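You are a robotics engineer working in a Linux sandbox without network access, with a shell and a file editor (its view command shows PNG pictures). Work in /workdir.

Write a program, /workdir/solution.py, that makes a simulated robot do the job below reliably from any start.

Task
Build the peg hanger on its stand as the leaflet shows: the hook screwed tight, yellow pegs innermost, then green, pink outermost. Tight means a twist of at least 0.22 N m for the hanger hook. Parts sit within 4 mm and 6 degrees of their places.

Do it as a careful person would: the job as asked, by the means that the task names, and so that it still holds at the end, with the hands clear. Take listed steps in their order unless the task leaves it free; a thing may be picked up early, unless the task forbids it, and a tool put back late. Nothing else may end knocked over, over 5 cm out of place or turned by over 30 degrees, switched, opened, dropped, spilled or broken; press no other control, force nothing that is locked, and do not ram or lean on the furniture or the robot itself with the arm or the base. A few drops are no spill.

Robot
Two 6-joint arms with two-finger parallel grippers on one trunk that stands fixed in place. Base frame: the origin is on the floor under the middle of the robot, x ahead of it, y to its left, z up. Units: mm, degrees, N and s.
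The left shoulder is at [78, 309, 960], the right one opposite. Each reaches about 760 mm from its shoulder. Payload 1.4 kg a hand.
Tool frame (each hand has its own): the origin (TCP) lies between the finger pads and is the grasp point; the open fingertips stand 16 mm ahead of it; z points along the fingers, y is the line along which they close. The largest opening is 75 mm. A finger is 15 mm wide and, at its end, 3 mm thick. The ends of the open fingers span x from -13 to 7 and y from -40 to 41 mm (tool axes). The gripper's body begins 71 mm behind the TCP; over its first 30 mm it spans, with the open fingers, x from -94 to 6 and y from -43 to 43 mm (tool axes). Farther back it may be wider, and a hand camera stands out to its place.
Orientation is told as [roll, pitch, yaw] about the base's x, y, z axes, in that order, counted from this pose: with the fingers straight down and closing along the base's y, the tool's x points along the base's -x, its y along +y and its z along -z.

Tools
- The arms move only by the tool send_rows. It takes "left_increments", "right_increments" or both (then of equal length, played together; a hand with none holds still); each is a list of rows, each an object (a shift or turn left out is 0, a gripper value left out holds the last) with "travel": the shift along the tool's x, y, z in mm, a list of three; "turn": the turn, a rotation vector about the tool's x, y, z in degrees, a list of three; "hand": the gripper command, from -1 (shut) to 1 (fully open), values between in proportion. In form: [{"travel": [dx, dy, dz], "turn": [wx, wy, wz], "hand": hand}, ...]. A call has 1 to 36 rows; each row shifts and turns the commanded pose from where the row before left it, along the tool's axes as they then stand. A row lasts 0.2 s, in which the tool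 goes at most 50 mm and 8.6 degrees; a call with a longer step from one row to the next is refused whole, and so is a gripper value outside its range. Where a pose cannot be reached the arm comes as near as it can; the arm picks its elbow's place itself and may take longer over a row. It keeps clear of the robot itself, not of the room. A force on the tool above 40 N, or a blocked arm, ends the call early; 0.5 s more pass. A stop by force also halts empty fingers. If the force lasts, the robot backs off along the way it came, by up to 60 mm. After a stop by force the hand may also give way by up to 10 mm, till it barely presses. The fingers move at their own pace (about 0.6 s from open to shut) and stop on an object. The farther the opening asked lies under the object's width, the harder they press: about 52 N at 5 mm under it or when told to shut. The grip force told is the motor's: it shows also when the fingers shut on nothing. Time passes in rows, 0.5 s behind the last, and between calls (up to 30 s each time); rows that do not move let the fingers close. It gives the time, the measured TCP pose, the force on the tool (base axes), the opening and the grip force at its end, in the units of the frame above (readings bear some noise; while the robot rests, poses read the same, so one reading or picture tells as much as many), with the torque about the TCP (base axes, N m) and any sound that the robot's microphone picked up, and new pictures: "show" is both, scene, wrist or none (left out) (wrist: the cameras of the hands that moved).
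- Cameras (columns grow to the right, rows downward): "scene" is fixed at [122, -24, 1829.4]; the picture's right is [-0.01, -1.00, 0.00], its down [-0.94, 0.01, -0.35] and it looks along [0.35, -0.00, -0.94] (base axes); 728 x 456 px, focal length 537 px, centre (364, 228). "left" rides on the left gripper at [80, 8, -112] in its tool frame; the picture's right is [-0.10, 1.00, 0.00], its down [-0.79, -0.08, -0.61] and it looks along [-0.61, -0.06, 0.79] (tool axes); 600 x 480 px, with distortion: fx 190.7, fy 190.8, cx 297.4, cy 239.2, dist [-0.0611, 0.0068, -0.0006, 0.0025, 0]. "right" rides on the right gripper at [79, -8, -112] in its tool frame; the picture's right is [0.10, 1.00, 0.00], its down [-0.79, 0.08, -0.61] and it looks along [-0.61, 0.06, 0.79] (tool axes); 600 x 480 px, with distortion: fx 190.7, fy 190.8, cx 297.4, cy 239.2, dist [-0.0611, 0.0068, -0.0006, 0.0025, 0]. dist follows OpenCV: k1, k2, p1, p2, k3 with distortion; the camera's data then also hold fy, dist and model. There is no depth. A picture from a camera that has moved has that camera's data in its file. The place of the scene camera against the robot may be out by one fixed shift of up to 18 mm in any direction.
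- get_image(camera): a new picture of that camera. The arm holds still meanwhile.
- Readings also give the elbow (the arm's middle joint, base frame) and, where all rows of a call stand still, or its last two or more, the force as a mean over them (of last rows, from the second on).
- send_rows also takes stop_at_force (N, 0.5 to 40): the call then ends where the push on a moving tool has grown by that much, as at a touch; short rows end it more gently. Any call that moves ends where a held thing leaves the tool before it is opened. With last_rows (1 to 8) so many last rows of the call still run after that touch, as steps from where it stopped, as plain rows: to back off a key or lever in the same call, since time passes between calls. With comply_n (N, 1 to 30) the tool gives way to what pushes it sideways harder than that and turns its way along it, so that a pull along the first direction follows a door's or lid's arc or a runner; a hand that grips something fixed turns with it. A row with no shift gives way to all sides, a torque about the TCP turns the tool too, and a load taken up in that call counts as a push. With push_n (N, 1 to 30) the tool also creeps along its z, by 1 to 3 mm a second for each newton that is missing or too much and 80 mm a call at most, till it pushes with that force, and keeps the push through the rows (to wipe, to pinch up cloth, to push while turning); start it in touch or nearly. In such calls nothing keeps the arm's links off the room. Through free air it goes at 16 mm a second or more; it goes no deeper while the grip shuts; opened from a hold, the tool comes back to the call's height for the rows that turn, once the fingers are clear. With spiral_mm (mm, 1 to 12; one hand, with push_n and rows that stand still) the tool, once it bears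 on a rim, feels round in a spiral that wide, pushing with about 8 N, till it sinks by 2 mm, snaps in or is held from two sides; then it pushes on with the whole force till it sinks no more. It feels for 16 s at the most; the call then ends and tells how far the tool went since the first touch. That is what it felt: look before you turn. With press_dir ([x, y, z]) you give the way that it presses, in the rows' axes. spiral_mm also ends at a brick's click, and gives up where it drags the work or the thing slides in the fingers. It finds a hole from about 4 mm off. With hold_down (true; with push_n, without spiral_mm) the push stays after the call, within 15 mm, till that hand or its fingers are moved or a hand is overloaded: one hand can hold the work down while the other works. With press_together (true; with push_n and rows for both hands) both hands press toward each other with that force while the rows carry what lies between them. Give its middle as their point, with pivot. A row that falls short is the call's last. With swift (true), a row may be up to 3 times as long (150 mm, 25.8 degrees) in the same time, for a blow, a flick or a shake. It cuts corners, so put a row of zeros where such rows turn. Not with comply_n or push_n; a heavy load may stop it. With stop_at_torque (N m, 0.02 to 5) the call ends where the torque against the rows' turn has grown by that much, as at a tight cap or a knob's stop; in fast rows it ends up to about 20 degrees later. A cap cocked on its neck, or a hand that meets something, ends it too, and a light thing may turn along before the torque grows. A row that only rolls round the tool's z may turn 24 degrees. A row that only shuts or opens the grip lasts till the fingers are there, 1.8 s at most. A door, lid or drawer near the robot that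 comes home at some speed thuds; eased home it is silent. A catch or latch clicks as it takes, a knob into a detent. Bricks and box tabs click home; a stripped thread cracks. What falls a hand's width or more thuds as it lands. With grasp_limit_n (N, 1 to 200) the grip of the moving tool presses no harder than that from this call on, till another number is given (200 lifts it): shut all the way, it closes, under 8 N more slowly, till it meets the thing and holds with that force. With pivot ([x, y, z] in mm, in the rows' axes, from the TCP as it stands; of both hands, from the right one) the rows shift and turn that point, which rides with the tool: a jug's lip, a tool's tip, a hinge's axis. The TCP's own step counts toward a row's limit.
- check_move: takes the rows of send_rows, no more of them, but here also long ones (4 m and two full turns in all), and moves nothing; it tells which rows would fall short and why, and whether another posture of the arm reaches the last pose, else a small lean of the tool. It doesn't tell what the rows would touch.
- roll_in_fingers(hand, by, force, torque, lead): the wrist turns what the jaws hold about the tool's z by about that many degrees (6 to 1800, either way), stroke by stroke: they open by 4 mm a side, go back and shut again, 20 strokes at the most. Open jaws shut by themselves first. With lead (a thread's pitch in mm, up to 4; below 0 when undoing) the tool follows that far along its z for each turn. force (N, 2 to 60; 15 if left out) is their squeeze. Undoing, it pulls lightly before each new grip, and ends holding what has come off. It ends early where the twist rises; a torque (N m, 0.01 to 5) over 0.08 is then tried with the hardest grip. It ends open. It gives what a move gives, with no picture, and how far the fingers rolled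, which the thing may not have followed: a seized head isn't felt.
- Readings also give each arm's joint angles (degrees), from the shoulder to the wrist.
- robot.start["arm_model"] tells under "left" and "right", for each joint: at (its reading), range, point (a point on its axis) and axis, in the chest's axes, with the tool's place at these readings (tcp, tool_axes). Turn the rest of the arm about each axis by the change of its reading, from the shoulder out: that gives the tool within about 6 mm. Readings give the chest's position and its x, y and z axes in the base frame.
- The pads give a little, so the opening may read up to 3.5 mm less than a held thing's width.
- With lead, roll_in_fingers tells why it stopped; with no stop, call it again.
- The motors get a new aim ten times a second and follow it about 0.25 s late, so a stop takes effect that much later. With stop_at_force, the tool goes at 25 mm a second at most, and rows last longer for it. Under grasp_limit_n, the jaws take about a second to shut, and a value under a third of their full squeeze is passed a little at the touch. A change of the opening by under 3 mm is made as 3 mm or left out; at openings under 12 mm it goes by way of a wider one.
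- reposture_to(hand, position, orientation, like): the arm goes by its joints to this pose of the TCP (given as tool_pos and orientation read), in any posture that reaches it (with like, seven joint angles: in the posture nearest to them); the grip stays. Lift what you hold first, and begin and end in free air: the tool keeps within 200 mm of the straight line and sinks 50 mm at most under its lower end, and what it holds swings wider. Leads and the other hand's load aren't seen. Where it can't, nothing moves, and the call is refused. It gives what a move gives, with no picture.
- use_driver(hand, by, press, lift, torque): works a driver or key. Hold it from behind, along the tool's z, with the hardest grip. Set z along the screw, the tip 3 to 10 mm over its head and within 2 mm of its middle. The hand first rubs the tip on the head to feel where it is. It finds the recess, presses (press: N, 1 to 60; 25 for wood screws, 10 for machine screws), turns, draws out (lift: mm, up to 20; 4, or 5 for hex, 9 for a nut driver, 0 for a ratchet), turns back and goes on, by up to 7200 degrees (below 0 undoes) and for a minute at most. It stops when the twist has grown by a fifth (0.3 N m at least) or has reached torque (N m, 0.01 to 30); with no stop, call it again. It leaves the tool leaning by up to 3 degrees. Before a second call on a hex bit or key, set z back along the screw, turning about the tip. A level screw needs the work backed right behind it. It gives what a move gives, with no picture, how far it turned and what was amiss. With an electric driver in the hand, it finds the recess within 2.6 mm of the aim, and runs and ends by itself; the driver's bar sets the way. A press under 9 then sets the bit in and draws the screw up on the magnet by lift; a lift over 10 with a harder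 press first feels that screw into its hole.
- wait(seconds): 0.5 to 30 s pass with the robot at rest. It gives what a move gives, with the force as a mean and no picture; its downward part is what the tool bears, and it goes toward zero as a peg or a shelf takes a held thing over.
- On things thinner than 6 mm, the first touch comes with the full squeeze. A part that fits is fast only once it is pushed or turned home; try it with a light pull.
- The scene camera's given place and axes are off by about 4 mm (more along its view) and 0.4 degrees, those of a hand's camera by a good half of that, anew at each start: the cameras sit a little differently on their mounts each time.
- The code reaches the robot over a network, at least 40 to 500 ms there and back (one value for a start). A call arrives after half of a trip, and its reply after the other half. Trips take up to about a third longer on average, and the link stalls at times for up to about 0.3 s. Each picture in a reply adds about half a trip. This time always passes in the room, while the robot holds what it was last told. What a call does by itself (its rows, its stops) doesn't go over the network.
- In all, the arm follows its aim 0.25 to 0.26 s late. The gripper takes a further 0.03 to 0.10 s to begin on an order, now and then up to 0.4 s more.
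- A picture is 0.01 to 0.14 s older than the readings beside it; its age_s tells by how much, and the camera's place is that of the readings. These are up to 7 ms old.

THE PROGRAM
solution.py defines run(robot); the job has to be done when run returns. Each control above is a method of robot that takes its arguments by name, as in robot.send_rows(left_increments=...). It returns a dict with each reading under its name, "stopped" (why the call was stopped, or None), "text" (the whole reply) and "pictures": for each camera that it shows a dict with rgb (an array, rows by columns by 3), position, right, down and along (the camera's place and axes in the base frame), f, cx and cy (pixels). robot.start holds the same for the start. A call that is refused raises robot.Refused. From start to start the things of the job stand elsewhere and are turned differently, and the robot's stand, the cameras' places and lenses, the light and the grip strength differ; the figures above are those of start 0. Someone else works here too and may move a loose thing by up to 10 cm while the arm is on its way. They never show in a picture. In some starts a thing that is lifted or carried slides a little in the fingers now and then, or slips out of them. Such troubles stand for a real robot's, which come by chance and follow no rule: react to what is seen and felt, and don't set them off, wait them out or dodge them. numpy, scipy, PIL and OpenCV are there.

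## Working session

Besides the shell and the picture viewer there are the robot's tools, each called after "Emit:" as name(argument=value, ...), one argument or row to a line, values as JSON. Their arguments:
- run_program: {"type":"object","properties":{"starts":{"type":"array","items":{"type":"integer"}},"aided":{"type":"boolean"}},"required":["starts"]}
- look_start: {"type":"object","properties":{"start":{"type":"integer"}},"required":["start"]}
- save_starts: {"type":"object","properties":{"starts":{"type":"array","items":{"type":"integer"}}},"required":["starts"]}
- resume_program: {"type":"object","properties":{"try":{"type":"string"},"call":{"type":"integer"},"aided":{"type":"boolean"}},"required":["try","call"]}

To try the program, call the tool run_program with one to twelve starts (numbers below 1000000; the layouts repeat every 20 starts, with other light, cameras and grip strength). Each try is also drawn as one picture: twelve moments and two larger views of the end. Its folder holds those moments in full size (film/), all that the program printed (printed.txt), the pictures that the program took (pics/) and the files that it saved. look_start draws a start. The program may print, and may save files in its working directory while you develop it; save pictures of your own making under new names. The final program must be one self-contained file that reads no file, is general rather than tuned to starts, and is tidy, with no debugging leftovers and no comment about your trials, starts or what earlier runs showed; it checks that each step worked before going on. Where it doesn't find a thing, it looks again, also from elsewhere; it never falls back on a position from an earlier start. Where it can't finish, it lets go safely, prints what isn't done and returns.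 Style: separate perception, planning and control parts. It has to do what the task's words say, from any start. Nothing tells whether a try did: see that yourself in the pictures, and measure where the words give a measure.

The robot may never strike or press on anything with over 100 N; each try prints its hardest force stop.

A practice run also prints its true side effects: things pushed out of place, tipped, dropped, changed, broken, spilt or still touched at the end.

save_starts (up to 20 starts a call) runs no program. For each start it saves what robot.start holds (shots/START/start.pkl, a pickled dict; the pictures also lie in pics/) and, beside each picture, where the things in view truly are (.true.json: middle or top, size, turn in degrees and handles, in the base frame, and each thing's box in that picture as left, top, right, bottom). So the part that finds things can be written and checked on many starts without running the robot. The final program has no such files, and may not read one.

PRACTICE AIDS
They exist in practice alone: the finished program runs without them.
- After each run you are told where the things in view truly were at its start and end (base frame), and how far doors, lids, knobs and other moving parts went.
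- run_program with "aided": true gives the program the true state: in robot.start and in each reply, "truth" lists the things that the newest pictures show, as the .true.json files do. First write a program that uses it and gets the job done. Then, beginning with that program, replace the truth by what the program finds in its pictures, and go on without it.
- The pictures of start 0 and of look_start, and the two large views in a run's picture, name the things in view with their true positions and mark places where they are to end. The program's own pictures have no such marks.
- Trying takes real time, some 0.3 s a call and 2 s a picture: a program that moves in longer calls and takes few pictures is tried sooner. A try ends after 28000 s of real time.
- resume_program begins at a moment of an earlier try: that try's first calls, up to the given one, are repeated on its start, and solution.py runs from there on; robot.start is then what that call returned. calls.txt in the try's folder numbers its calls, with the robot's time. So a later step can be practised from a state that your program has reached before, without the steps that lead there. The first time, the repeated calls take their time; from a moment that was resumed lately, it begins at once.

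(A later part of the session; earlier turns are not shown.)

```bash
cd /workdir && head -c 29000 src/g_job.py
```

```text
# ======================================================================================
# The job
# ======================================================================================

PARKED = np.array([-55.0, 5, 95, 80, 90, 0])
QUARTERS, ALL_ROUND = range(0, 360, 90), range(0, 360, 15)
# Where a hand goes to look, told for the left one: x, y, z, heading and tilt.
FIRST_LOOKOUTS = ((370, 250, 960, 0, 35), (450, 330, 930, -50, 30), (400, 110, 910, -15, 40))
MORE_LOOKOUTS = ((560, 300, 930, -10, 40), (520, 170, 1000, -20, 15), (430, 30, 1000, -45, 10), (430, 420, 930, 25, 30))
# The same, from the foot of the stand.
HANGER_LOOKOUTS = ((-110, 40, 200, -10, 35), (-10, 130, 200, -65, 35))
# The torque read includes the joints' friction, so the hook is pulled well past the 0.22 N m that make it tight.
SNUG, TIGHT, AMPLY_TIGHT = 0.2, 0.35, 0.48


def peg_seat(base, x, y, z):
    return Seat(base, [at(x, y, z + PEG_HEAD, yaw) for yaw in ALL_ROUND], PEG_LENGTH - PEG_HEAD, -PEG_LENGTH * Z)


@dataclass
class Step:
    """One step of the job: how to tell that it is done, how to work on it, and how many goes it may take."""
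    name: str
    done: callable
    work: callable
    goes: int


class Job:
    def __init__(self, robot):
        self.robot, self.world = robot, World(robot.start)
        self.planner = Planner(self.world)
        self.hands = {side: Hand(robot, self.world, side) for side in self.world.limbs}
        new = self.world.new
        self.leaflet, self.rack, self.stand = new(LEAFLET, "white"), new(RACK, "wood"), new(STAND, "wood", loose=False)
        self.hub, self.hook, self.rails = new(HUB, "white"), new(HOOK, "white"), new(RAILS, "wood")
        self.arms = [new(ARM, "blue") for _ in range(4)]
        self.pegs = [new(PEG, colour) for colour in PEG_COLOURS for _ in range(4)]
        self.holes = [peg_seat(self.rack, x, y, RACK_TOP) for x, y in RACK_HOLES]
        self.tenon = Seat(self.stand, [at(z=POST_TOP, yaw=yaw) for yaw in QUARTERS], TENON_TOP - POST_TOP, np.zeros(3))
        self.sockets = [Seat(self.hub, [at(yaw=yaw) @ at(SOCKET - TONGUE, 0, HUB_TOP + ARM_THICK)],
                             -TONGUE_END - ARM_THICK, np.array([TONGUE, 0, TONGUE_END])) for yaw in QUARTERS]
        self.stud = Seat(self.hub, [at(z=STUD_TOP - 1.5, yaw=yaw) for yaw in ALL_ROUND], 1.5, np.zeros(3), screw=70)
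        self.rings = {colour: [peg_seat(arm, x, 0, 0) for arm in self.arms] for colour, x in zip(PEG_COLOURS, RINGS)}
        self.surveyed = self.inspected = self.tight = False
        self.screwed, self.fumbles, self.latest = 0.0, 0, None

    # ---- The leaflet's steps

    def steps(self):
        def mounting(name, things, seats, spare=()):
            locked = not spare and self.screwed > 150
            return Step(name, lambda: locked or all(map(self.world.filled, seats)), lambda: self.mount(things, seats, spare),
                        10 + 5 * len(seats))

        yield Step("find the parts", lambda: self.surveyed, self.survey, 4)
        yield mounting("put the hub on the stand", [self.hub], [self.tenon])
        yield mounting("put the arms into the hub", self.arms, self.sockets)
        yield Step("check the arms", lambda: self.inspected or self.hook.holder or self.screwed, self.inspect, 8)
        yield mounting("put the hook on the hub", [self.hook], [self.stud])
        yield Step("screw the hook tight", lambda: self.tight, self.tighten, 10)
        for colour in PEG_COLOURS:
            pegs = [peg for peg in self.pegs if peg.colour == colour]
            yield mounting(f"hang the {colour} pegs", pegs, self.rings[colour], self.holes)
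        yield Step("check the hanger", lambda: self.inspected, self.inspect, 8)

    def open_steps(self):
        return [step for step in self.steps() if not step.done()]

    def build(self):
        """Works on the first open step, and after a setback gets clear and goes on, until all is done or one will not go."""
        goes, trouble = collections.Counter(), None
        for step in iter(lambda: next(iter(self.open_steps()), None), None):
            goes[step.name] += 1
            if goes[step.name] > step.goes:
                print(f"Cannot {step.name}: {trouble or 'it does not come right'}.")
                break
            DUMP(f"{step.name.replace(' ', '_')}_{goes[step.name]}")
            trouble = self.attempt(step.work)
        for _ in range(4):
            if not self.attempt(self.finish):
                break
        for step in self.open_steps():
            print("Not done:", step.name)

    def attempt(self, work):
        """Does some work and gives the setback that it met, if any."""
        try:
            self.recover()
            work()
        except (Setback, self.robot.Refused) as setback:
            LOG("SETBACK", setback)
            return setback

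    def finish(self):
        for thing in self.things_held():
            self.lay_aside(self.hands[thing.holder.side], thing)
        for hand in self.hands.values():
            self.park(hand)

    def next_seat(self, seats, things):
        """The seat to fill next: opposite a filled one, to keep the hanger level, or else the farthest."""
        world = self.world
        supply = np.mean([world.pose(thing)[:3, 3] for thing in things if thing.place is not None], axis=0)

        def urgency(seat):
            spot = apply(world.pose(seat.base), seat.poses[0][:3, 3])
            opposite = seats[(seats.index(seat) + 2) % len(seats)]
            return world.occupant(seat) is not None, world.filled(opposite), spot[0] + 0.3 * norm(spot - supply)

        return max((seat for seat in seats if not world.filled(seat)), key=urgency)

    def mount(self, things, seats, spare):
        """Carries one of the things to the next seat or, where no single grasp will do, a stage nearer to it."""
        world = self.world
        carry, held = None, next((thing for thing in self.things_held()), None)
        if not held:
            self.find(things)
            if all(map(world.filled, seats)):
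                return
        seat = self.next_seat(seats, things)
        if not held and world.occupant(seat) and not self.inspected:
            return self.inspect()
        if not held:
            free = [world.occupant(seat)] if world.occupant(seat) else [thing for thing in things if thing.seat not in seats]
            carry = self.plan(free, seat, spare)
            self.pick(carry)
            held = carry.thing
        if not carry or not self.still_possible(carry):
            carry = self.plan([held], seat, spare, Grasp(inverse(world.grip(held)), held.holder.opening + 1, 1.3))
        self.place(carry)

    def things_held(self):
        return [thing for thing in self.world.things if thing.holder]

    def plan(self, things, seat, stopovers, grip=None):
        carry = self.planner.plan(things, seat, [other for other in stopovers if not self.world.occupant(other)], grip)
        if carry is None:
            raise Setback(f"no way to bring the {things[0]} to its place")
        LOG("PLAN", carry.thing, carry.limb.side, carry.score, carry.grasp.width, self.world.pose(carry.thing)[:3, 3], carry.goal.pose[:3, 3], carry.goal.seat is seat, (carry.goal.pose @ carry.grasp.tool)[:3, 2])
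        return carry

    def still_possible(self, carry):
        """Whether the thing sits in the fingers about as planned."""
        grip = self.world.grip(carry.thing)
        slip = between(carry.grasp.tool, inverse(grip))
        LOG("grip", slip)
        return norm(slip[:3]) < 4 and norm(slip[3:]) < 5 and np.isfinite(
            ease(carry.limb, (carry.goal.pose @ inverse(grip))[None], carry.goal.depth)[0])

    def recover(self):
        """Gets both hands into free air; a thing that has given trouble time and again is laid aside."""
        for hand in self.hands.values():
            held = self.world.held_by(hand.limb)
            if held and hand.limb.opening < 3:
                held = self.world.forget(held)
            if hand.refuge is not None:
                if not held:
                    hand.fingers(min(FULL_OPENING, max(hand.limb.opening + 10, 30)))
                hand.withdraw()
            self.fumbles += bool(held)
            if held and self.fumbles > 2:
                self.lay_aside(hand, held)

    # ---- The hook

    def tighten(self):
        """Screws the hook down by quarter turns, with a new grip for each."""
        world, hand = self.world, self.hands["left"]
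        for stroke in range(32):
            hook = world.pose(self.hook)
            upright = at(*hook[:3, 3], yaw_of(hook))
            grasp = max(TURNING_GRASPS, key=lambda grasp: free_turn(hand.limb, upright @ grasp.tool, hook[:3, 3]))
            tool = upright @ grasp.tool
            refuge = shifted(tool, 1.4 * way_in(tool))
            if not stroke:
                self.go(hand, refuge, FULL_OPENING)
                self.look_at_hanger(hand, self.hook)
            hand.refuge = hand.limb.joints_for(refuge)
            hand.glide(tool, 12 if stroke else 8, calming=7)
            hand.correct()
            for attempt in range(3):
                self.look_at_hanger(hand, self.hook)
                tool = pose(upright[:3, :3], world.pose(self.hook)[:3, 3]) @ grasp.tool
                LOG("hook", self.screwed, (inverse(world.pose(self.hub)) @ world.pose(self.hook))[:3, 3], between(hand.tool(), tool), yaw_of(world.pose(self.hub)))
                if norm(between(hand.tool(), tool)[:3]) < 2.2 + 0.5 * attempt:
                    break
                hand.settle(tool, 1.5, 2, tries=2)
            if not hand.grasp(grasp.width):
                raise Setback("the hook was missed by the fingers")
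            self.stroke(hand, grasp)
            hand.relax()
            hand.fingers(FULL_OPENING)
            if self.tight:
                return self.retire(hand, self.hook)
        raise Setback("the hook does not come tight")

    def stroke(self, hand, grasp):
        """Turns the hook as far as the arm can swing, or until it is tight."""
        world, before = self.world, hand.tool()
        centre = world.pose(self.hook)[:3, 3]
        height = apply(inverse(world.pose(self.hub)), centre)[2]
        try:
            hand.turn(centre, -np.clip(free_turn(hand.limb, before, centre) - 12, 2, 95), 2.5, SNUG)
        except Resistance:
            self.tight = self.pull_tight(hand, centre)
        finally:
            angle = -between(before, hand.tool())[5]
            self.screwed += angle
            hub = world.locate(self.hub)
            local = at(z=max(HOOK_HOME, height - THREAD_PITCH * angle / 360),
                       yaw=yaw_of(inverse(hub[0]) @ hand.tool() @ inverse(grasp.tool)))
            world.put(self.hook, hub[0] @ local, (0.5, 0.5, 0.7, 0.7, 0.7, 3), hub)
            self.hook.seat = self.stud
            LOG("stroke", angle, hand.reply[hand.side + "_torque"], hand.reply[hand.side + "_ft_force"])

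    def pull_tight(self, hand, centre):
        """Turns on by small steps while the torque rises; False if it does not, or the arm can go no farther."""
        torques = []
        while len(torques) < 14 and free_turn(hand.limb, hand.tool(), centre) > 3:
            hand.turn(centre, -2, 0)
            torques.append(hand.reply[hand.side + "_torque"][2])
            LOG("pull", torques[-1], hand.limb.opening)
            if min(torques[-2:]) > TIGHT and (torques[-1] > AMPLY_TIGHT or sum(np.greater(torques, TIGHT)) > 4):
                return True
        return False

    # ---- Looking

    def search(self, view, fallen=False):
        """Hunts a picture for all things whose place is unknown."""
        world = self.world
        for thing in (self.leaflet, self.rack, self.stand):
            world.discover(view, [thing], thing.part.rests)
        for things, seats, rest in (([self.hub], [self.tenon], at()), (self.arms, self.sockets, ON_RAILS), ([self.hook], [self.stud], at())):
            world.discover(view, things, [rest])
            if fallen:
                world.discover(view, things, things[0].part.rests)
            for seat in seats if self.surveyed else ():
                world.expect(view, things, seat)
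        world.read_holes(view, self.holes + (sum(self.rings.values(), []) if self.tight else []), self.pegs)
        for colour in PEG_COLOURS if fallen else ():
            world.discover(view, [peg for peg in self.pegs if peg.colour == colour], PEG.rests)

    def overview(self):
        for hand in self.hands.values():
            self.park(hand)
        return self.world.view("scene", self.robot.get_image(camera="scene")["pictures"]["scene"])

    def visits(self, lookouts, origin=(0, 0, 0)):
        """Brings each hand in turn to each of these places."""
        for side, sign in (("right", -1), ("left", 1)):
            hand = self.hands[side]
            for x, y, z, heading, tilt in lookouts:
                self.go(hand, lookout(hand.limb, np.add(origin, (x, sign * y, z)), sign * heading, tilt), FULL_OPENING)
                yield hand

    def tour(self, lookouts):
        """Hand pictures from these places, in which all that is known is measured."""
        world = self.world
        for hand in self.visits(lookouts):
            view = hand.view()
            for thing in sorted(world.known(), key=lambda thing: (thing is not self.stand, thing.part is PEG)):
                if norm(world.pose(thing)[:3, 3] - view.told[:3, 3]) < 480 or thing is self.stand:
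                    world.measure(view, thing, None if thing.seat in self.holes else KNOCK)
            yield view

    def survey(self):
        world = self.world
        for hand in self.hands.values():
            hand.anchor()
            hand.sweep([PARKED])
        self.search(self.overview())
        for view in self.tour(FIRST_LOOKOUTS):
            self.search(view)
        self.find([self.stand, self.rack, self.hub, self.hook, *self.arms, *self.pegs])
        self.study_stand(self.hands["left"])
        middle = np.mean([world.pose(arm)[:3, 3] for arm in self.arms], axis=0)
        world.put(self.rails, at(*middle[:2], TABLE, yaw_of(world.pose(self.arms[0]))), RESTING, world.locate(self.arms[0]))
        self.surveyed = True

    def study_stand(self, hand):
        for index, heading in enumerate((-20, -55)):
            self.go(hand, lookout(hand.limb, self.world.pose(self.stand)[:3, 3] + (TENON_TOP + 35) * Z, heading, 35), FULL_OPENING)
            view = hand.view()
            if not self.world.measure(view, self.stand, KNOCK):
                raise Setback("the stand is not where it seemed")
            if not index:
                self.world.square_up(view, self.stand)
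            LOG("STAND", self.world.pose(self.stand)[:3, 3], yaw_of(self.world.pose(self.stand)))

    def inspect(self):
        """Looks at the hanger from all sides; a part that no picture shows in its place counts as lost."""
        world, parts = self.world, self.hanger()
        looks = [self.look_at_hanger(hand, *parts) for hand in self.visits(HANGER_LOOKOUTS, world.pose(self.stand)[:3, 3])]
        for part in parts:
            verdicts = [seen[part] for seen in looks]
            LOG("INSPECT", part, verdicts)
            if part.part is PEG or not self.screwed:
                if False in verdicts and True not in verdicts:
                    self.lose(part, "is no longer in its place")
                if world.stack(part) == [part]:
                    world.judge(part)
        self.inspected = True

    def find(self, things):
        """Looks for those things whose place is unknown, from above and then with each hand."""
        if all(thing.place is not None for thing in things):
            return
        LOG("FIND", [str(thing) for thing in things if thing.place is None])
        for view in itertools.chain([self.overview()], self.tour(MORE_LOOKOUTS), self.tour(FIRST_LOOKOUTS)):
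            self.search(view, fallen=True)
            if all(thing.place is not None for thing in things):
                return
        raise Setback(f"the {next(thing for thing in things if thing.place is None)} is nowhere to be seen")

    def look(self, hand, *things, passing=()):
        """Takes a hand's picture, seeks the stand and these things in it, and measures some others in passing."""
        self.latest, sought = hand.view(), (self.stand, *things)
        things = dict.fromkeys(thing for thing in (*sought, *passing) if thing and thing.place is not None)
        return {thing: self.world.measure(self.latest, thing, KNOCK if thing in sought else None) for thing in things}

    def look_at_hanger(self, hand, *things):
        """The same for the hanger, which sits loosely on the stand and may have rocked, as may its arms."""
        frame = [thing for thing in self.hanger() if thing.part in (HUB, ARM)]
        for thing in frame:
            if thing is self.hub:
                self.world.jostle(thing, (0.1, 0.1, 0.1, 0.7, 0.7, 1))
            else:
                self.world.jostle(thing, (0.05, 0.05, 0.05, 0.1, 0.1, 0.4), TONGUE * X)
        return self.look(hand, *things, passing=frame[::-1])

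    def look_at_seat(self, hand, seat, thing=None):
        """The same for a seat and the thing in it, or for a thing on the table."""
        if seat and seat not in self.holes:
            return self.look_at_hanger(hand, seat.base, thing)
        return self.look(hand, seat.base if seat else thing, passing=[thing] + self.nearby(thing) if thing else ())

    def lose(self, thing, why):
        """Forgets where a thing was, hunts the latest picture for it, and breaks off the step."""
        self.world.forget(thing)
        self.search(self.latest)
        raise Setback(f"the {thing} {why}")

    def nearby(self, thing, count=2):
        place = self.world.pose(thing)[:3, 3]
        others = [other for other in self.world.known(thing, self.leaflet, self.rails) if not other.holder]
        return sorted(others, key=lambda other: norm(self.world.pose(other)[:3, 3] - place))[:count]

    def hanger(self):
        """The parts that are on the stand, the hub first."""
        return self.world.stack(self.stand)[1:]

    # ---- Moving

    def go(self, hand, tool, opening=None):
        for other in self.hands.values():
            if other is not hand:
                self.park(other)
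        self.travel(hand, hand.limb.joints_for(tool), opening)

    def travel(self, hand, joints, opening=None):
        waypoints = self.planner.route(hand.limb, joints, opening)
        if waypoints is None:
            raise Setback("no clear way")
        hand.sweep(waypoints, opening)

    def park(self, hand):
        if np.abs(hand.target - PARKED).max() > 3:
            self.travel(hand, PARKED)

    @staticmethod
    def standoff(tool, thing):
        """Where an empty hand waits before it takes the thing at this pose, and after it lets go."""
        return shifted(tool, way_in(tool) * (1 if thing.part in (PEG, ARM) else 1.4))

    def retire(self, hand, thing):
        hand.refuge = hand.limb.joints_for(self.standoff(hand.tool(), thing))
        hand.withdraw()

    def pick(self, carry):
        world, hand, thing, grasp = self.world, self.hands[carry.limb.side], carry.thing, carry.grasp
        planned, seat = world.pose(thing) @ grasp.tool, thing.seat
        away = way_out(seat.depth if seat else 0, planned)
        self.go(hand, self.standoff(planned, thing), grasp.opening)
        hand.refuge = hand.target
        for attempt in range(5):
            seen = self.look_at_seat(hand, seat, thing)[thing]
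            if not attempt and (seen is False or not (seen or seat)):
                self.lose(thing, "is not where it was")
            goal = world.pose(thing) @ grasp.tool
            if seat and thing.part is PEG:
                goal = pose(planned[:3, :3], goal[:3, 3])
            moved, miss = between(planned, goal), between(hand.tool(), goal)
            LOG("pick", miss, moved)
            if seen is False or norm(moved[:3]) > 8 or norm(moved[3:]) > 8:
                raise Setback(f"the {thing} has moved")
            if not attempt:
                hand.settle(shifted(goal, 5 * Z), 4, 4, tries=1)
            elif norm(miss[:2]) > 1.5 + 0.3 * attempt or abs(miss[2]) > 1 + 0.3 * attempt:
                hand.settle(goal, 1.8, 1.5)
            else:
                break
        if not hand.grasp(grasp.width):
            self.lose(thing, "was missed by the fingers")
        self.fumbles = 0
        place, jacobian = world.locate(thing)
        tool = hand.tool()
        centred = shifted(place, tool[:3, 1] * (tool[:3, 1] @ (tool[:3, 3] - (place @ grasp.tool)[:3, 3])))
        world.put(thing, centred, spread(1.2, 2), (place, jacobian), hand.limb)
        hand.refuge = hand.limb.joints_for(shifted(tool, place[:3, 3] - centred[:3, 3] + away))
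        if seat and thing.part is PEG:
            self.draw(hand, thing, place)
        hand.withdraw()
        self.check_grip(hand, thing)

    def draw(self, hand, peg, home):
        """Eases a peg's handles up into its hole; off the middle, they catch under the rim."""
        def lacking(rise):
            return apply(home, (rise - PEG_HANDLES) * Z) - apply(self.world.pose(peg), -PEG_HANDLES * Z)

        for attempt in range(6):
            hand.glide(shifted(hand.tool(), lacking(12)), 3, calming=4)
            LOG("draw", attempt, lacking(12))
            hand.glide(shifted(hand.tool(), lacking(28)), 0.7, calming=3, wobble=1.2 + 0.6 * attempt)
            LOG("draw", attempt, lacking(28), hand.reply[hand.side + "_ft_force"])
            if lacking(23)[2] < 0:
                return
        raise Setback(f"the {peg} does not come out")

    def check_grip(self, hand, thing, seat=None, shift=SLIP):
        self.look_at_seat(hand, seat)
        seen = self.world.measure(self.latest, thing, shift)
        if hand.limb.opening < 3 or seen is False and shift is SLIP:
            raise Setback(f"the {thing} is not in the fingers as it should be")

    def place(self, carry):
        world, hand, thing, seat = self.world, self.hands[carry.limb.side], carry.thing, carry.goal.seat
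        if seat:
            local = min(seat.poses, key=lambda local: norm(between(world.pose(seat.base) @ local, carry.goal.pose)))
            self.insert(hand, thing, seat, local)
        else:
            self.set_down(hand, thing, carry.goal.pose)
        place, jacobian = world.locate(thing)
        world.put(thing, place, spread(1.2, 2), (place, jacobian))
        thing.seat, self.inspected = seat, False
        if seat is self.stud:
            self.screwed = 0.0
            self.stroke(hand, carry.grasp)
        hand.relax()
        hand.fingers(carry.grasp.opening)
        if thing in self.hanger():
            world.jostle(self.hub, (0.3, 0.3, 0.2, 1.5, 1.5, 1))
        self.retire(hand, thing)
        if self.look_at_seat(hand, seat, thing)[thing] is False:
            self.lose(thing, "did not stay where it was put")
        LOG("PLACED", thing, between(carry.goal.pose, world.pose(thing)))
        if seat:
            world.judge(thing)

    def set_down(self, hand, thing, goal):
        tool = goal @ inverse(self.world.grip(thing))
        self.go(hand, shifted(tool, 0.7 * way_out(0, tool)))
        hand.refuge = hand.target
        self.check_grip(hand, thing)
        hand.glide(shifted(goal, -2 * Z) @ inverse(self.world.grip(thing)), 4, 1)

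    def lay_aside(self, hand, thing):
        """Lets a held thing down on a free part of the table, where it has to be found anew."""
        tool = self.planner.resting_place(hand.limb, thing)
        self.go(hand, shifted(tool, way_in(tool)))
        hand.refuge = hand.target
        hand.glide(tool)
        self.world.forget(thing)
        hand.fingers(FULL_OPENING)
        hand.withdraw()

    def insert(self, hand, thing, seat, local):
        """Lines a held thing up over its seat by sight, and works it in with a light touch."""
        world, peg = self.world, thing.part is PEG

        def home():
            return world.pose(seat.base) @ local

        def tool_for(place, rise, aside=np.zeros(3), yaw=0):
            return shifted(place @ at(*seat.tip, yaw) @ at(*-seat.tip), rise * place[:3, 2] + aside) @ inverse(world.grip(thing))

        def tip_miss():
            return apply(inverse(home()) @ world.pose(thing), seat.tip) - seat.tip

        def hover(slack):
            for attempt in range(4):
                hand.settle(tool_for(home(), seat.depth + 8), slack, 3.5, apply(home(), seat.tip + (seat.depth + 8) * Z), 2)
                self.check_grip(hand, thing, seat)
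                LOG("hover", tip_miss(), between(home(), world.pose(thing))[3:])
                if norm(tip_miss()[:2]) < slack + 0.3 * attempt:
                    break
            return home()

        def sink(aim, rise, stride, patience):
            """Goes down until the tip is no higher than this; where it is held up, tries a little aside.

            A ring gives way to a peg, so a peg keeps to its first aim.
            """
            for stall in range(patience):
                aside, yaw = next(probes) if stall or rise else (np.zeros(3), 0)
                before = np.inf
                while tip_miss()[2] < before - 2:
                    before = tip_miss()[2]
                    tool = tool_for(aim if peg else home(), max(rise, before - stride), aside, yaw)
                    hand.glide(tool, stride / 6, (not peg) + stall / 2, 5)
                    self.check_grip(hand, thing, seat, PIVOT)
                    LOG("sink", stall, tip_miss(), between(home(), world.pose(thing))[3:], between(aim, home()))
                    if tip_miss()[2] < rise + (4 if peg else 2.5):
                        return True
            return False

        probes = ((rot(137 * n * Z) @ X * 0.6 * np.sqrt(n), (0, 0, 2, -2)[n % 4] * (1 + n // 4)) for n in itertools.count())
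        self.go(hand, tool_for(home(), seat.depth + 18))
        hand.refuge = hand.target
        self.check_grip(hand, thing, seat)
        for _ in range(5):
            aim = hover({PEG: 2.2, HOOK: 1}.get(thing.part, 1.5))
            if sink(aim, max(seat.depth - (9 if peg else 6), 0), 20 if peg else 16, 2):
                probes = ((rot(137 * n * Z) @ X * 0.6 * np.sqrt(n), 0) for n in itertools.count())
                if sink(aim, 0, 14 + seat.depth / 3.5, 6):
                    return
                break
        raise Setback(f"the {thing} does not go in")


def run(robot):
    Job(robot).build()


def DUMP(*arguments):
    pass
```

```bash
cd /workdir && tail -c +29001 src/g_job.py
```

```text
(no output)
```

```bash
cd /workdir && sed -n 270,308p src/c_perception.py; sed -n 1,80p src/d_world.py
```

```text
        for rest in rests if len(pixels) else ():
            middle = apply(rest, self.body.core).mean(0)
            spots = self.view.on_level(RANDOM.permutation(pixels)[:20000], TABLE + middle[2])
            spots = spots[((spots[:, :2] > area[0]) & (spots[:, :2] < area[1])).all(1)]
            spots = spots[np.unique((spots[:, :2] // (self.body.radius / 9)), axis=0, return_index=True)[1]]
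            spots = spots[self.unhidden(spots) & self.unhidden(2 * spots - self.eye, claimed)]
            spots = RANDOM.permutation(spots)[:500]
            for yaw in yaws if len(spots) else ():
                base = at(yaw=yaw) @ shifted(rest, -middle)
                scores.append(self.rough_scores(base, spots))
                guesses += [(base, spot) for spot in spots]
        fits, tried = [], []
        for index in np.argsort(-np.concatenate(scores))[:3000] if scores else ():
            guess = shifted(*guesses[index])
            marks = apply(guess, self.body.core[:8])
            if all(norm(marks - other).mean() > 0.35 * self.body.radius for other in tried):
                tried.append(marks)
                fits.append(self.fit(guess, self.leeway(guess)))
                if len(tried) == tries:
                    break
        return sorted(map(self.unmistaken, filter(None, fits)), key=lambda fit: -fit.quality * min(1, 0.5 + fit.seen))

    def leeway(self, guess):
        """Covariance of a guess that comes from a hunt."""
        scatter = RESTING * spread(self.body.radius / 9 + 2, 7) + spread(0.012 * norm(guess[:3, 3] - self.eye), 1)
        return np.diag(scatter ** 2)

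    def rough_scores(self, base, spots):
        """How well colour and edges agree if the part, turned as base, lay at each of these spots."""
        eye = apply(inverse(shifted(base, np.median(spots, axis=0))), self.eye)
        points, tangents = self.body.outline(eye)
        some = RANDOM.permutation(len(points))[:140]
        some = some[~self.body.hides(eye, points[some], -0.15)]
        points = apply(base, points[some]) + spots[:, None]
        run = self.view.project(points + tangents[some] @ base[:3, :3].T) - self.view.project(points)
        direction = octant(run[..., ::-1] * (-1, 1))
        cap = np.maximum(3, self.view.focal[0] * self.body.radius / 6 / norm(spots - self.eye))[:, None]
        gaps = np.minimum(self.view.edge_distance[(direction, *self.view.cells(points))] / cap, 1).mean(1)
        return self.coloured(apply(base, self.body.core) + spots[:, None]) - gaps


# How far a thing may have shifted: by a knock, by a slip in the fingers, or by a turn between the pads.
KNOCK, SLIP, PIVOT = spread(3.5, 4), (3.5, 1, 3.5, 2.5, 9, 2.5), (0.7, 0.3, 0.7, 1, 8, 1)


class Belief:
    """A Kalman filter over the robot's calibration and the poses of all things."""

    def __init__(self):
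        self.mean, self.covariance, self.used = np.zeros(300), np.zeros((300, 300)), 0

    def add(self, sigma, mean=0.0):
        block = slice(self.used, self.used + len(sigma))
        self.used, self.mean[block] = block.stop, mean
        self.loosen(block, sigma)
        return block

    def rows(self, block, matrix):
        """A Jacobian that is this matrix on the block and zero elsewhere."""
        jacobian = np.zeros((len(matrix), len(self.mean)))
        jacobian[:, block] = matrix
        return jacobian

    def spread_of(self, jacobian):
        return jacobian @ self.covariance @ jacobian.T

    def loosen(self, block, sigma):
        self.covariance[block, block] += np.diag(np.square(sigma))

    def redefine(self, block, jacobian, sigma):
        """Makes the block's error a function of all errors, plus fresh noise."""
        own, cross = self.spread_of(jacobian), jacobian @ self.covariance
        self.covariance[block], self.covariance[:, block] = cross, cross.T
        self.covariance[block, block] = own
        self.loosen(block, sigma)

    def update(self, jacobian, surprise, noise):
        cross = self.covariance @ jacobian.T
        gain = cross @ np.linalg.inv(jacobian @ cross + noise)
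        self.mean += gain @ surprise
        self.covariance -= gain @ cross.T
        self.covariance = (self.covariance + self.covariance.T) / 2


def told_pose(readings, side):
    rotation = Rotation.from_euler("xyz", readings[side + "_orientation"], degrees=True).as_matrix()
    return pose(rotation @ np.diag([-1.0, 1, -1]), readings[side + "_tool_pos"])


class Limb:
    """Where one arm truly is, given what its motors read."""
    PLAY = np.array([0.14, 0.09, 0.06, 0.12, 0.16, 0.12])
    MASSES = np.array([1.2, 1.0, 0.5, 0.8])
    CARRIED_BY = np.triu(np.ones((4, 4)))[[0, 0, 1, 2, 3, 3]]

    def __init__(self, side, start, belief):
        self.side, self.belief = side, belief
        self.linkage = Linkage(start["arm_model"][side], np.array(start["chest position"]))
        self.mount = inverse(told_pose(start, side)) @ View(side, start["pictures"][side]).told
        self.offsets = belief.add([2.0] * 6)
        self.sag = belief.add([0, 0.05, 0.08, 0.25, 0.5, 0.8], [0, 0.02, 0.06, 0.28, 0.68, 1.5])
        self.footing = belief.add([4, 4, 4, 0.8, 0.8, 0])
        self.mount_error = belief.add(spread(1.5, 0.3))
        self.play = belief.add(self.PLAY)
        self.joints, self.opening = self.linkage.backward(told_pose(start, side)), 75.0

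    def note(self, joints):
        """Takes new motor angles; the play in the joints is then another."""
        travel = np.abs(joints - self.joints).max()
        if travel > 0.12:
            self.belief.mean[self.play] *= 0.4
            self.belief.redefine(self.play, self.belief.rows(self.play, 0.4 * np.eye(6)), 0.92 * self.PLAY)
            self.belief.loosen(self.offsets, [0.004 * np.sqrt(travel)] * 6)
        self.joints = joints

    def gravity(self, joints):
        """The torque of the arm's own weight about each joint, N m."""
        tool, points, axes = self.linkage.chain(joints)
        centres = np.array([points[1:3].mean(0), points[2:4].mean(0), points[4], apply(tool, np.array([-35, 0, -90]))])
```

```bash
cd /workdir && cat dev/hooks.py dev/full.py dev/build.py dev/ed.py dev/st.py dev/h6.py dev/lib.py dev/vw.py dev/yaws.py
```

```text
"""development logging"""
import lib,time,pickle,traceback
from lib import *
T0=time.time();F=open('log.txt','w');J=None;N=[0];buf=[];CALLS=[0,0.]
def log(*a):
    if buf:print('   see',' | '.join(buf),file=F);buf.clear()
    if a:print(f'[{CALLS[1]:.0f}]',*[f'{x:.2f}' if isinstance(x,(float,np.floating)) else x for x in a],file=F,flush=True)
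def trace(view,thing,fit,place,expected):
    if fit:d=between(place,fit.pose);s=d+fit.pull;buf.append(f'{thing.part.name} {fit.quality:.2f}/{fit.seen:.1f}/{fit.evidence:.0f} {norm(d[:3]):.1f} X{s@np.linalg.solve(expected+fit.covariance,s):.0f}')
    else:buf.append(thing.part.name+' -')
def show(view,things):
    W=J.world
    if not hasattr(view,'n'):
        log();N[0]+=1;view.n=N[0];view.shown=set();view.png=cv2.imencode('.png',view.image.astype(np.uint8))[1];buf.insert(0,f'#{N[0]}')
    view.shown|=set(things);view.pose=W.camera(view)[0]
    pickle.dump(dict(camera=view.camera,jpg=view.png,pose=view.pose,told=view.told,focal=view.focal,middle=view.middle,dist=view.distortion,things=[(t.part.name,t.colour,W.pose(t),bool(t.holder),t in view.shown) for t in W.known()],tools={k:(l.tool()[0],l.opening) for k,l in W.limbs.items()}),open(f'v{view.n:03d}.pkl','wb'))
_measure,_search=World.measure,Job.search
def measure(self,view,thing,*a):
    if not hasattr(view,'n'):show(view,[])
    r=_measure(self,view,thing,*a);show(view,[thing]);return r
def search(self,view,*a,**k):
    if not hasattr(view,'n'):show(view,[])
    before=set(self.world.known());_search(self,view,*a,**k);show(view,self.world.known())
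    for t in set(self.world.known())-before:
        if self.surveyed:P=self.world.pose(t);log('FOUND',t,P[:3,3],P[2,:3],yawof(P),'seat' if t.seat else '')
World.measure,Job.search=measure,search
KNOWN=("time","left_","right_","chest","left joints allow","right joints allow")
def note(hand,reply):
    CALLS[1]=reply['time']
    extra=[l for l in reply['text'].splitlines() if not l.startswith(KNOWN)]
    if extra and not all(l.startswith(('Done','Moved','done')) for l in extra):
        if extra!=note.last:log('TEXT',hand.side,extra,*([reply[hand.side+k] for k in('_ft_force','_torque','_tool_pos')]+[hand.tool()[:3,3]] if reply['stopped'] else []))
        note.last=extra
note.last=None
def seats():return [J.tenon,J.stud]+J.holes+J.sockets+sum(J.rings.values(),[])
def dump(name):
    W=J.world;S=seats();name=f'd{J.robot.calls:04d}_{name}'
    pickle.dump(dict(flags={k:getattr(J,k) for k in('surveyed','inspected','tight','screwed')},mean=W.belief.mean,cov=W.belief.covariance,things=[(t.place,t.holder and t.holder.side,t.seat and S.index(t.seat),t.home) for t in W.things],hands={k:(h.aim,h.target,h.misses,h.limb.joints,h.limb.opening,h.refuge) for k,h in J.hands.items()}),open(name+'.pkl','wb'));log('DUMP',name,'call',J.robot.calls,'real',round(time.time()-T0),'cpu',round(time.process_time()))
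lib.LOG=log;lib.TRACE=trace;lib.NOTE=note;lib.DUMP=dump
class Counted:
    def __init__(s,robot,start):s.robot,s.start,s.calls,s.Refused=robot,start,0,robot.Refused
    def __getattr__(s,k):
        s.calls+=1;return getattr(s.robot,k)
def job(robot):
    global J
    pickle.dump(dict(robot.start),open('start.pkl','wb'))
    J=Job(Counted(robot,robot.start));return J
def restore(robot,path,start):
    global J
    J=Job(Counted(robot,pickle.load(open(start,'rb'))));W=J.world;d=pickle.load(open(path,'rb'));S=seats()
    W.belief.mean,W.belief.covariance=d['mean'],d['cov']
    for t,(p,h,s,*o) in zip(W.things,d['things']):t.place,t.holder,t.seat,t.home=p,h and W.limbs[h],None if s is None else S[s],(o or [True])[0]
    J.__dict__.update(d.get('flags',{}))
    for k,h in J.hands.items():h.aim,h.target,h.misses,h.limb.joints,h.limb.opening,h.refuge=d['hands'][k];h.reply=robot.start
    return J
import sys;sys.path.insert(0,'/workdir/dev')
import hooks
from hooks import *
def run(robot):
    J=job(robot)
    try:J.build()
    except Exception:log(traceback.format_exc());print(traceback.format_exc())
    log('END')
"""concatenates src into a self-contained solution.py without the development hooks"""
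import ast,glob,re,sys
HOOKS={'LOG','TRACE','SHOW','NOTE','DUMP'}
text=''.join(open(f).read() for f in sorted(glob.glob('/workdir/src/[a-z]_*.py')))
drop=set()
for node in ast.walk(ast.parse(text)):
    if isinstance(node,ast.FunctionDef) and node.name in HOOKS or isinstance(node,ast.Expr) and isinstance(node.value,ast.Call) and getattr(node.value.func,'id','') in HOOKS:
        drop|=set(range(node.lineno,node.end_lineno+1))
text='\n'.join(l for i,l in enumerate(text.split('\n'),1) if i not in drop)
text=re.sub(r'\n{4,}','\n\n\n',text).rstrip()+'\n'
tree=ast.parse(text)
names=[n.id for n in ast.walk(tree) if isinstance(n,ast.Name)]+[n.attr for n in ast.walk(tree) if isinstance(n,ast.Attribute)]
for n in ast.walk(tree):
    if isinstance(n,(ast.FunctionDef,ast.ClassDef)) and n.name not in names and not n.name.startswith('__') and n.name!='run':print('unused',n.name)
    if isinstance(n,ast.Name) and isinstance(n.ctx,ast.Store) and names.count(n.id)==1 and n.id!='_':print('unused',n.id,n.lineno)
out=sys.argv[1] if len(sys.argv)>1 else '/workdir/solution.py'
open(out,'w').write(text);print(out,text.count('\n'),'lines; longest',max(map(len,text.split('\n'))))
def sub(f,a,b):
    f='/workdir/src/'+[x for x in __import__('os').listdir('/workdir/src') if x.startswith(f)][0]
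    s=open(f).read();assert s.count(a)==1,(f,a,s.count(a));open(f,'w').write(s.replace(a,b))
def between_(f,a,b,new):
    f='/workdir/src/'+[x for x in __import__('os').listdir('/workdir/src') if x.startswith(f)][0]
    s=open(f).read();assert s.count(a)==1,(f,a,s.count(a));i=s.index(a);j=s.index(b,i+1) if b else len(s);open(f,'w').write(s[:i]+new+s[j:])
"""usage: st.py run [dump glob]  -> J restored"""
import sys,os,glob;sys.path.insert(0,'/workdir/dev')
os.chdir('/tmp')
import hooks
from hooks import *
class R:
    Refused=Exception
def load(run,pat='d*'):
    D=f'/workdir/runs/{run}';f=sorted(glob.glob(f'{D}/{pat}.pkl'))[-1];print(f)
    R.start=pickle.load(open(D+'/start.pkl','rb'))
    return restore(R,f,D+'/start.pkl')
"""hook and hub found in each layout's scene picture, and the plan for the hook"""
import sys;sys.path.insert(0,'/workdir/dev')
from st import *
import json
def chain(J,t,seat,stops=()):
    W=J.world;out=[]
    for leg in range(6):
        t0=time.time();c=J.planner.plan([t],seat,stops)
        if c is None:out.append(f'NONE {time.time()-t0:.0f}s');break
        a=W.pose(t)@c.grasp.tool;b=c.goal.pose@c.grasp.tool
        out.append(f'{c.limb.side[0]} {c.score:.1f} w{c.grasp.width:.0f} {np.degrees(np.arccos(-a[2,2])):.0f}>{np.degrees(np.arccos(-b[2,2])):.0f}'+('' if c.goal.seat is seat else f'@{c.goal.pose[0,3]:.0f},{c.goal.pose[1,3]:.0f},L{lean(c.goal.pose):.0f}')+f' {time.time()-t0:.0f}s')
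        W.put(t,c.goal.pose,np.zeros(6));t.seat=c.goal.seat
        if c.goal.seat is seat:break
    return ' | '.join(out)
def fresh(n):
    R.start=pickle.load(open(f'/workdir/shots/{n}/start.pkl','rb'));J=hooks.J=Job(R);W=J.world
    J.search(W.view('scene',R.start['pictures']['scene']));return J
def assemble(J,arms=4):
    W=J.world
    for t,s in [(J.hub,J.tenon)]+list(zip(J.arms,J.sockets))[:arms]:W.put(t,W.pose(s.base)@s.poses[0],np.zeros(6));t.seat=s
if __name__=='__main__':
  for n in range(20):
    J=fresh(n);W=J.world
    if J.hook.place is None:print(n,'no hook');continue
    W.put(J.stand,at(535,0,740,45),np.zeros(6));assemble(J);P=W.pose(J.hook)
    print(n,P[:2,3].round(),round(yawof(P)),round(norm(P[:2,3]-(78,309))),chain(J,J.hook,J.stud))
"""loads the source pieces into one namespace"""
import glob,sys,pickle,time
for _f in sorted(glob.glob('/workdir/src/[a-z]_*.py')):
    exec(compile(open(_f).read(),_f,'exec'),globals())
np.set_printoptions(suppress=True,linewidth=200,precision=2)
def overlay(view,items,sc=2,crop=None,screens=()):
    im=cv2.resize(view.image.astype(np.uint8),None,fx=sc,fy=sc,interpolation=cv2.INTER_CUBIC)
    for it in items:
        part,M=it[:2];col=it[2] if len(it)>2 else (255,0,0)
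        pts=Matcher(view,part,'blue',[s for s in screens if not(s[0] is part.body and np.allclose(s[1],M,atol=12))]).features(M).points
        for p in view.project(apply(M,pts)):cv2.circle(im,tuple(np.round(((p+.5)*sc-.5)*16).astype(int)),11,col,-1,cv2.LINE_AA,4)
    if view.camera!='scene':im=im[::-1,::-1]
    if crop:im=im[crop[1]*sc:crop[3]*sc,crop[0]*sc:crop[2]*sc]
    return np.ascontiguousarray(im)
def tile(ims,cols,out):
    from PIL import Image
    h=max(i.shape[0] for i in ims);w=max(i.shape[1] for i in ims);W=np.zeros((h*((len(ims)+cols-1)//cols),w*cols,3),np.uint8)
    for i,m in enumerate(ims):W[i//cols*h:i//cols*h+m.shape[0],i%cols*w:i%cols*w+m.shape[1]]=m
    Image.fromarray(W).save(out)
def yawof(M):return np.degrees(np.arctan2(M[1,0],M[0,0]))
PARTS={p.name:p for p in(STAND,HUB,ARM,HOOK,PEG,RACK,RAILS,LEAFLET)}
def loadview(f):
    d=pickle.load(open(f,'rb'));P=d['pose']
    if 'jpg' in d:d['rgb']=cv2.imdecode(d['jpg'],1)
    v=View(d['camera'],dict(rgb=d['rgb'],f=d['focal'][0],fy=d['focal'][1],cx=d['middle'][0]+.5,cy=d['middle'][1]+.5,dist=d['dist'],right=P[:3,0],down=P[:3,1],along=P[:3,2],position=P[:3,3]))
    return v,d
def screens_of(d,skip):
    s=[(PARTS[n].body,M,-.15) for i,(n,c,M,h,u) in enumerate(d['things']) if i!=skip]
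    for k,(t,o) in d['tools'].items():s+=[(b,m,1.5 if k==d['camera'] else 6) for b,m in hand_at(t,o)[:3 if k==d['camera'] else 4]]
    return s
def matcher_of(v,d,i):
    name,col=d['things'][i][:2]
    return Matcher(v,PARTS[name],col,screens_of(d,i),[(PARTS[n].body,M,2) for k,(n,c,M,h,u) in enumerate(d['things']) if k!=i and c==col])
"""usage: vw.py cols scale crop dir n n n...  (n: overlay, nr: raw), crop in 1x upright pixels"""
import sys;sys.path.insert(0,'/workdir/dev')
from lib import *
cols,sc=int(sys.argv[1]),float(sys.argv[2]);c=[int(x) for x in sys.argv[3].split(',')];ims=[];D=sys.argv[4]
for n in sys.argv[5:]:
    if '.' in n:im=cv2.imread(f'{D}/{n}')[...,::-1];im=cv2.resize(im,None,fx=sc,fy=sc,interpolation=cv2.INTER_CUBIC)
    else:
        v,d=loadview(f"{D}/v{int(n.rstrip('r')):03d}.pkl");im=cv2.resize(d['rgb'],None,fx=sc,fy=sc,interpolation=cv2.INTER_CUBIC)
        for i,(name,col,M,h,u) in enumerate(d['things']):
            if u and n[-1]!='r':
                for p in v.project(apply(M,Matcher(v,PARTS[name],col,screens_of(d,i)).features(M).points)):cv2.circle(im,tuple(np.round(((p+.5)*sc-.5)*16).astype(int)),10,(255,0,0),-1,cv2.LINE_AA,4)
        if v.camera!='scene':im=im[::-1,::-1]
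    im=np.ascontiguousarray(im[int(c[1]*sc):int(c[3]*sc),int(c[0]*sc):int(c[2]*sc)]);cv2.putText(im,n,(3,14),0,.5,(255,0,0),1);ims.append(im)
tile(ims,cols,'/workdir/v/a.png')
"""arm yaws against the hub through a run"""
from st import *
for run in sys.argv[1:]:
    print(run);D=f'/workdir/runs/{run}';R.start=pickle.load(open(D+'/start.pkl','rb'))
    for f in sorted(glob.glob(D+'/d0*.pkl')):
        J=restore(R,f,D+'/start.pkl');W=J.world
        if not J.hub.seat or not W.filled(J.sockets[0]) and not W.filled(J.sockets[2]):continue
        H=W.pose(J.hub);o={round(yawof(H@s.poses[0])/45)*45:yaw_of(inverse(H@s.poses[0])@W.pose(W.occupant(s))) for s in J.sockets if W.occupant(s)}
        print(os.path.basename(f)[:30].ljust(31),f'{yawof(inverse(W.pose(J.stand))@H):6.1f}',' '.join(f'{k}:{v:5.1f}' for k,v in sorted(o.items())))
```

```bash
cd /workdir && ls runs/026_start48 | grep -v -E '^(v[0-9]|d0)' ; ls runs/026_start48/film; ls runs | tail -12; cat runs/026_start48/printed.txt | head; export PYTHONPATH=$PYTHONPATH:/workdir/dev; python3 dev/yaws.py 026_start48 026_start50 | cut -c1-110
```

```text
calls.txt
film
film.png
log.txt
pics
printed.txt
solution.py
start.pkl
00_0s.png
01_51s.png
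02_102s.png
03_171s.png
04_285s.png
05_449s.png
06_734s.png
07_912s.png
08_1134s.png
09_1408s.png
10_1735s.png
11_2117s.png
025_start42
025_start43
025_start44
025_start45
026_start46
026_start47
026_start48
026_start49
026_start50
026_start51
026_start52
026_start57
026_start48
d0142_put_the_arms_into_the_hu     1.6 -45:  0.1 45: -0.0 135: -0.2
d0160_put_the_arms_into_the_hu     1.9 -45:  0.1 45: -0.1 135: -0.4
d0187_check_the_arms_1.pkl         2.0 -135: -0.5 -45: -0.3 45: -0.5 135: -0.7
d0197_put_the_hook_on_the_hub_     1.9 -135: -0.3 -45: -0.3 45: -0.2 135: -0.1
d0230_screw_the_hook_tight_1.p    -0.6 -135: -0.2 -45:  0.0 45: -0.0 135:  0.0
d0406_hang_the_yellow_pegs_1.p    -0.9 -135: -0.5 -45:  0.6 45: -0.2 135:  0.2
d0438_hang_the_yellow_pegs_2.p     4.4 -135: -0.6 -45:  0.1 45:  0.4 135:  0.1
d0467_hang_the_yellow_pegs_3.p     3.9 -135: -0.5 -45: -0.2 45: -0.1 135:  0.8
d0494_hang_the_yellow_pegs_4.p     2.2 -135:  0.1 -45:  0.1 45:  0.2 135:  0.8
d0519_hang_the_green_pegs_1.pk     2.8 -135: -0.3 -45: -0.1 45: -0.1 135:  1.0
d0546_hang_the_green_pegs_2.pk     2.3 -135:  0.1 -45: -0.4 45:  0.7 135:  0.1
d0573_hang_the_green_pegs_3.pk     4.5 -135: -0.5 -45: -0.2 45:  0.0 135:  1.3
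d0601_hang_the_green_pegs_4.pk     3.9 -135:  0.0 -45:  0.0 45:  0.6 135:  1.7
d0626_hang_the_pink_pegs_1.pkl     4.9 -135: -0.2 -45: -0.2 45:  0.1 135:  1.7
d0653_hang_the_pink_pegs_2.pkl     4.2 -135:  0.2 -45: -0.1 45:  1.2 135:  0.2
d0679_hang_the_pink_pegs_3.pkl     3.0 -135: -0.3 -45: -0.1 45:  0.9 135:  1.9
d0705_hang_the_pink_pegs_4.pkl     3.3 -135:  0.0 -45: -0.3 45:  0.9 135:  1.9
d0732_check_the_hanger_1.pkl       4.6 -135: -0.8 -45: -0.4 45:  0.9 135:  0.9
026_start50
d0069_put_the_arms_into_the_hu    90.9 -45: -0.1
d0090_put_the_arms_into_the_hu    91.1 -45: -0.2 135: -0.2
d0107_put_the_arms_into_the_hu    91.1 -45: -0.2 135: -0.1
d0133_put_the_arms_into_the_hu    91.0 -45: -0.2 45: -0.3 135: -0.3
d0151_put_the_arms_into_the_hu    91.2 -45: -0.2 45: -0.3 135: -0.3
d0177_check_the_arms_1.pkl        91.4 -135: -0.1 -45: -0.1 45: -0.1 135: -0.2
d0187_put_the_hook_on_the_hub_    91.5 -135: -0.3 -45: -0.1 45: -0.3 135: -0.2
d0209_screw_the_hook_tight_1.p    89.2 -135: -0.2 -45:  0.0 45:  0.1 135: -0.1
d0399_hang_the_yellow_pegs_1.p    89.4 -135: -0.9 -45:  0.1 45: -0.6 135:  0.1
d0428_hang_the_yellow_pegs_2.p    93.1 -135: -0.9 -45: -0.4 45:  0.1 135:  0.1
d0455_hang_the_yellow_pegs_3.p    91.2 -135: -0.4 -45: -0.5 45: -0.5 135:  0.0
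d0484_hang_the_yellow_pegs_4.p    90.0 -135:  0.4 -45: -0.2 45: -0.1 135:  0.2
d0509_hang_the_green_pegs_1.pk    89.5 -135: -0.4 -45: -0.7 45: -0.2 135:  0.2
d0537_hang_the_green_pegs_2.pk    90.0 -135:  1.4 -45: -0.7 45:  1.4 135: -1.1
d0549_hang_the_green_pegs_3.pk    91.1 -135:  0.0 -45: -0.3 45:  0.0 135:  0.1
d0575_hang_the_green_pegs_4.pk    90.8 -135: -0.1 -45: -0.5 45: -0.1 135: -0.0
d0602_hang_the_green_pegs_5.pk    90.0 -135:  0.1 -45: -0.5 45:  0.3 135:  0.5
d0629_hang_the_pink_pegs_1.pkl    90.5 -135: -0.5 -45: -0.8 45: -0.5 135:  0.2
d0661_hang_the_pink_pegs_2.pkl    90.5 -135:  0.1 -45: -0.8 45:  0.3 135: -1.4
d0689_hang_the_pink_pegs_3.pkl    91.3 -135:  0.2 -45: -0.8 45: -0.1 135: -0.5
d0714_hang_the_pink_pegs_4.pkl    91.0 -135:  0.2 -45: -0.5 45: -0.7 135: -0.5
d0739_check_the_hanger_1.pkl      91.0 -135: -0.2 -45: -0.7 45: -0.8 135:  0.2
```

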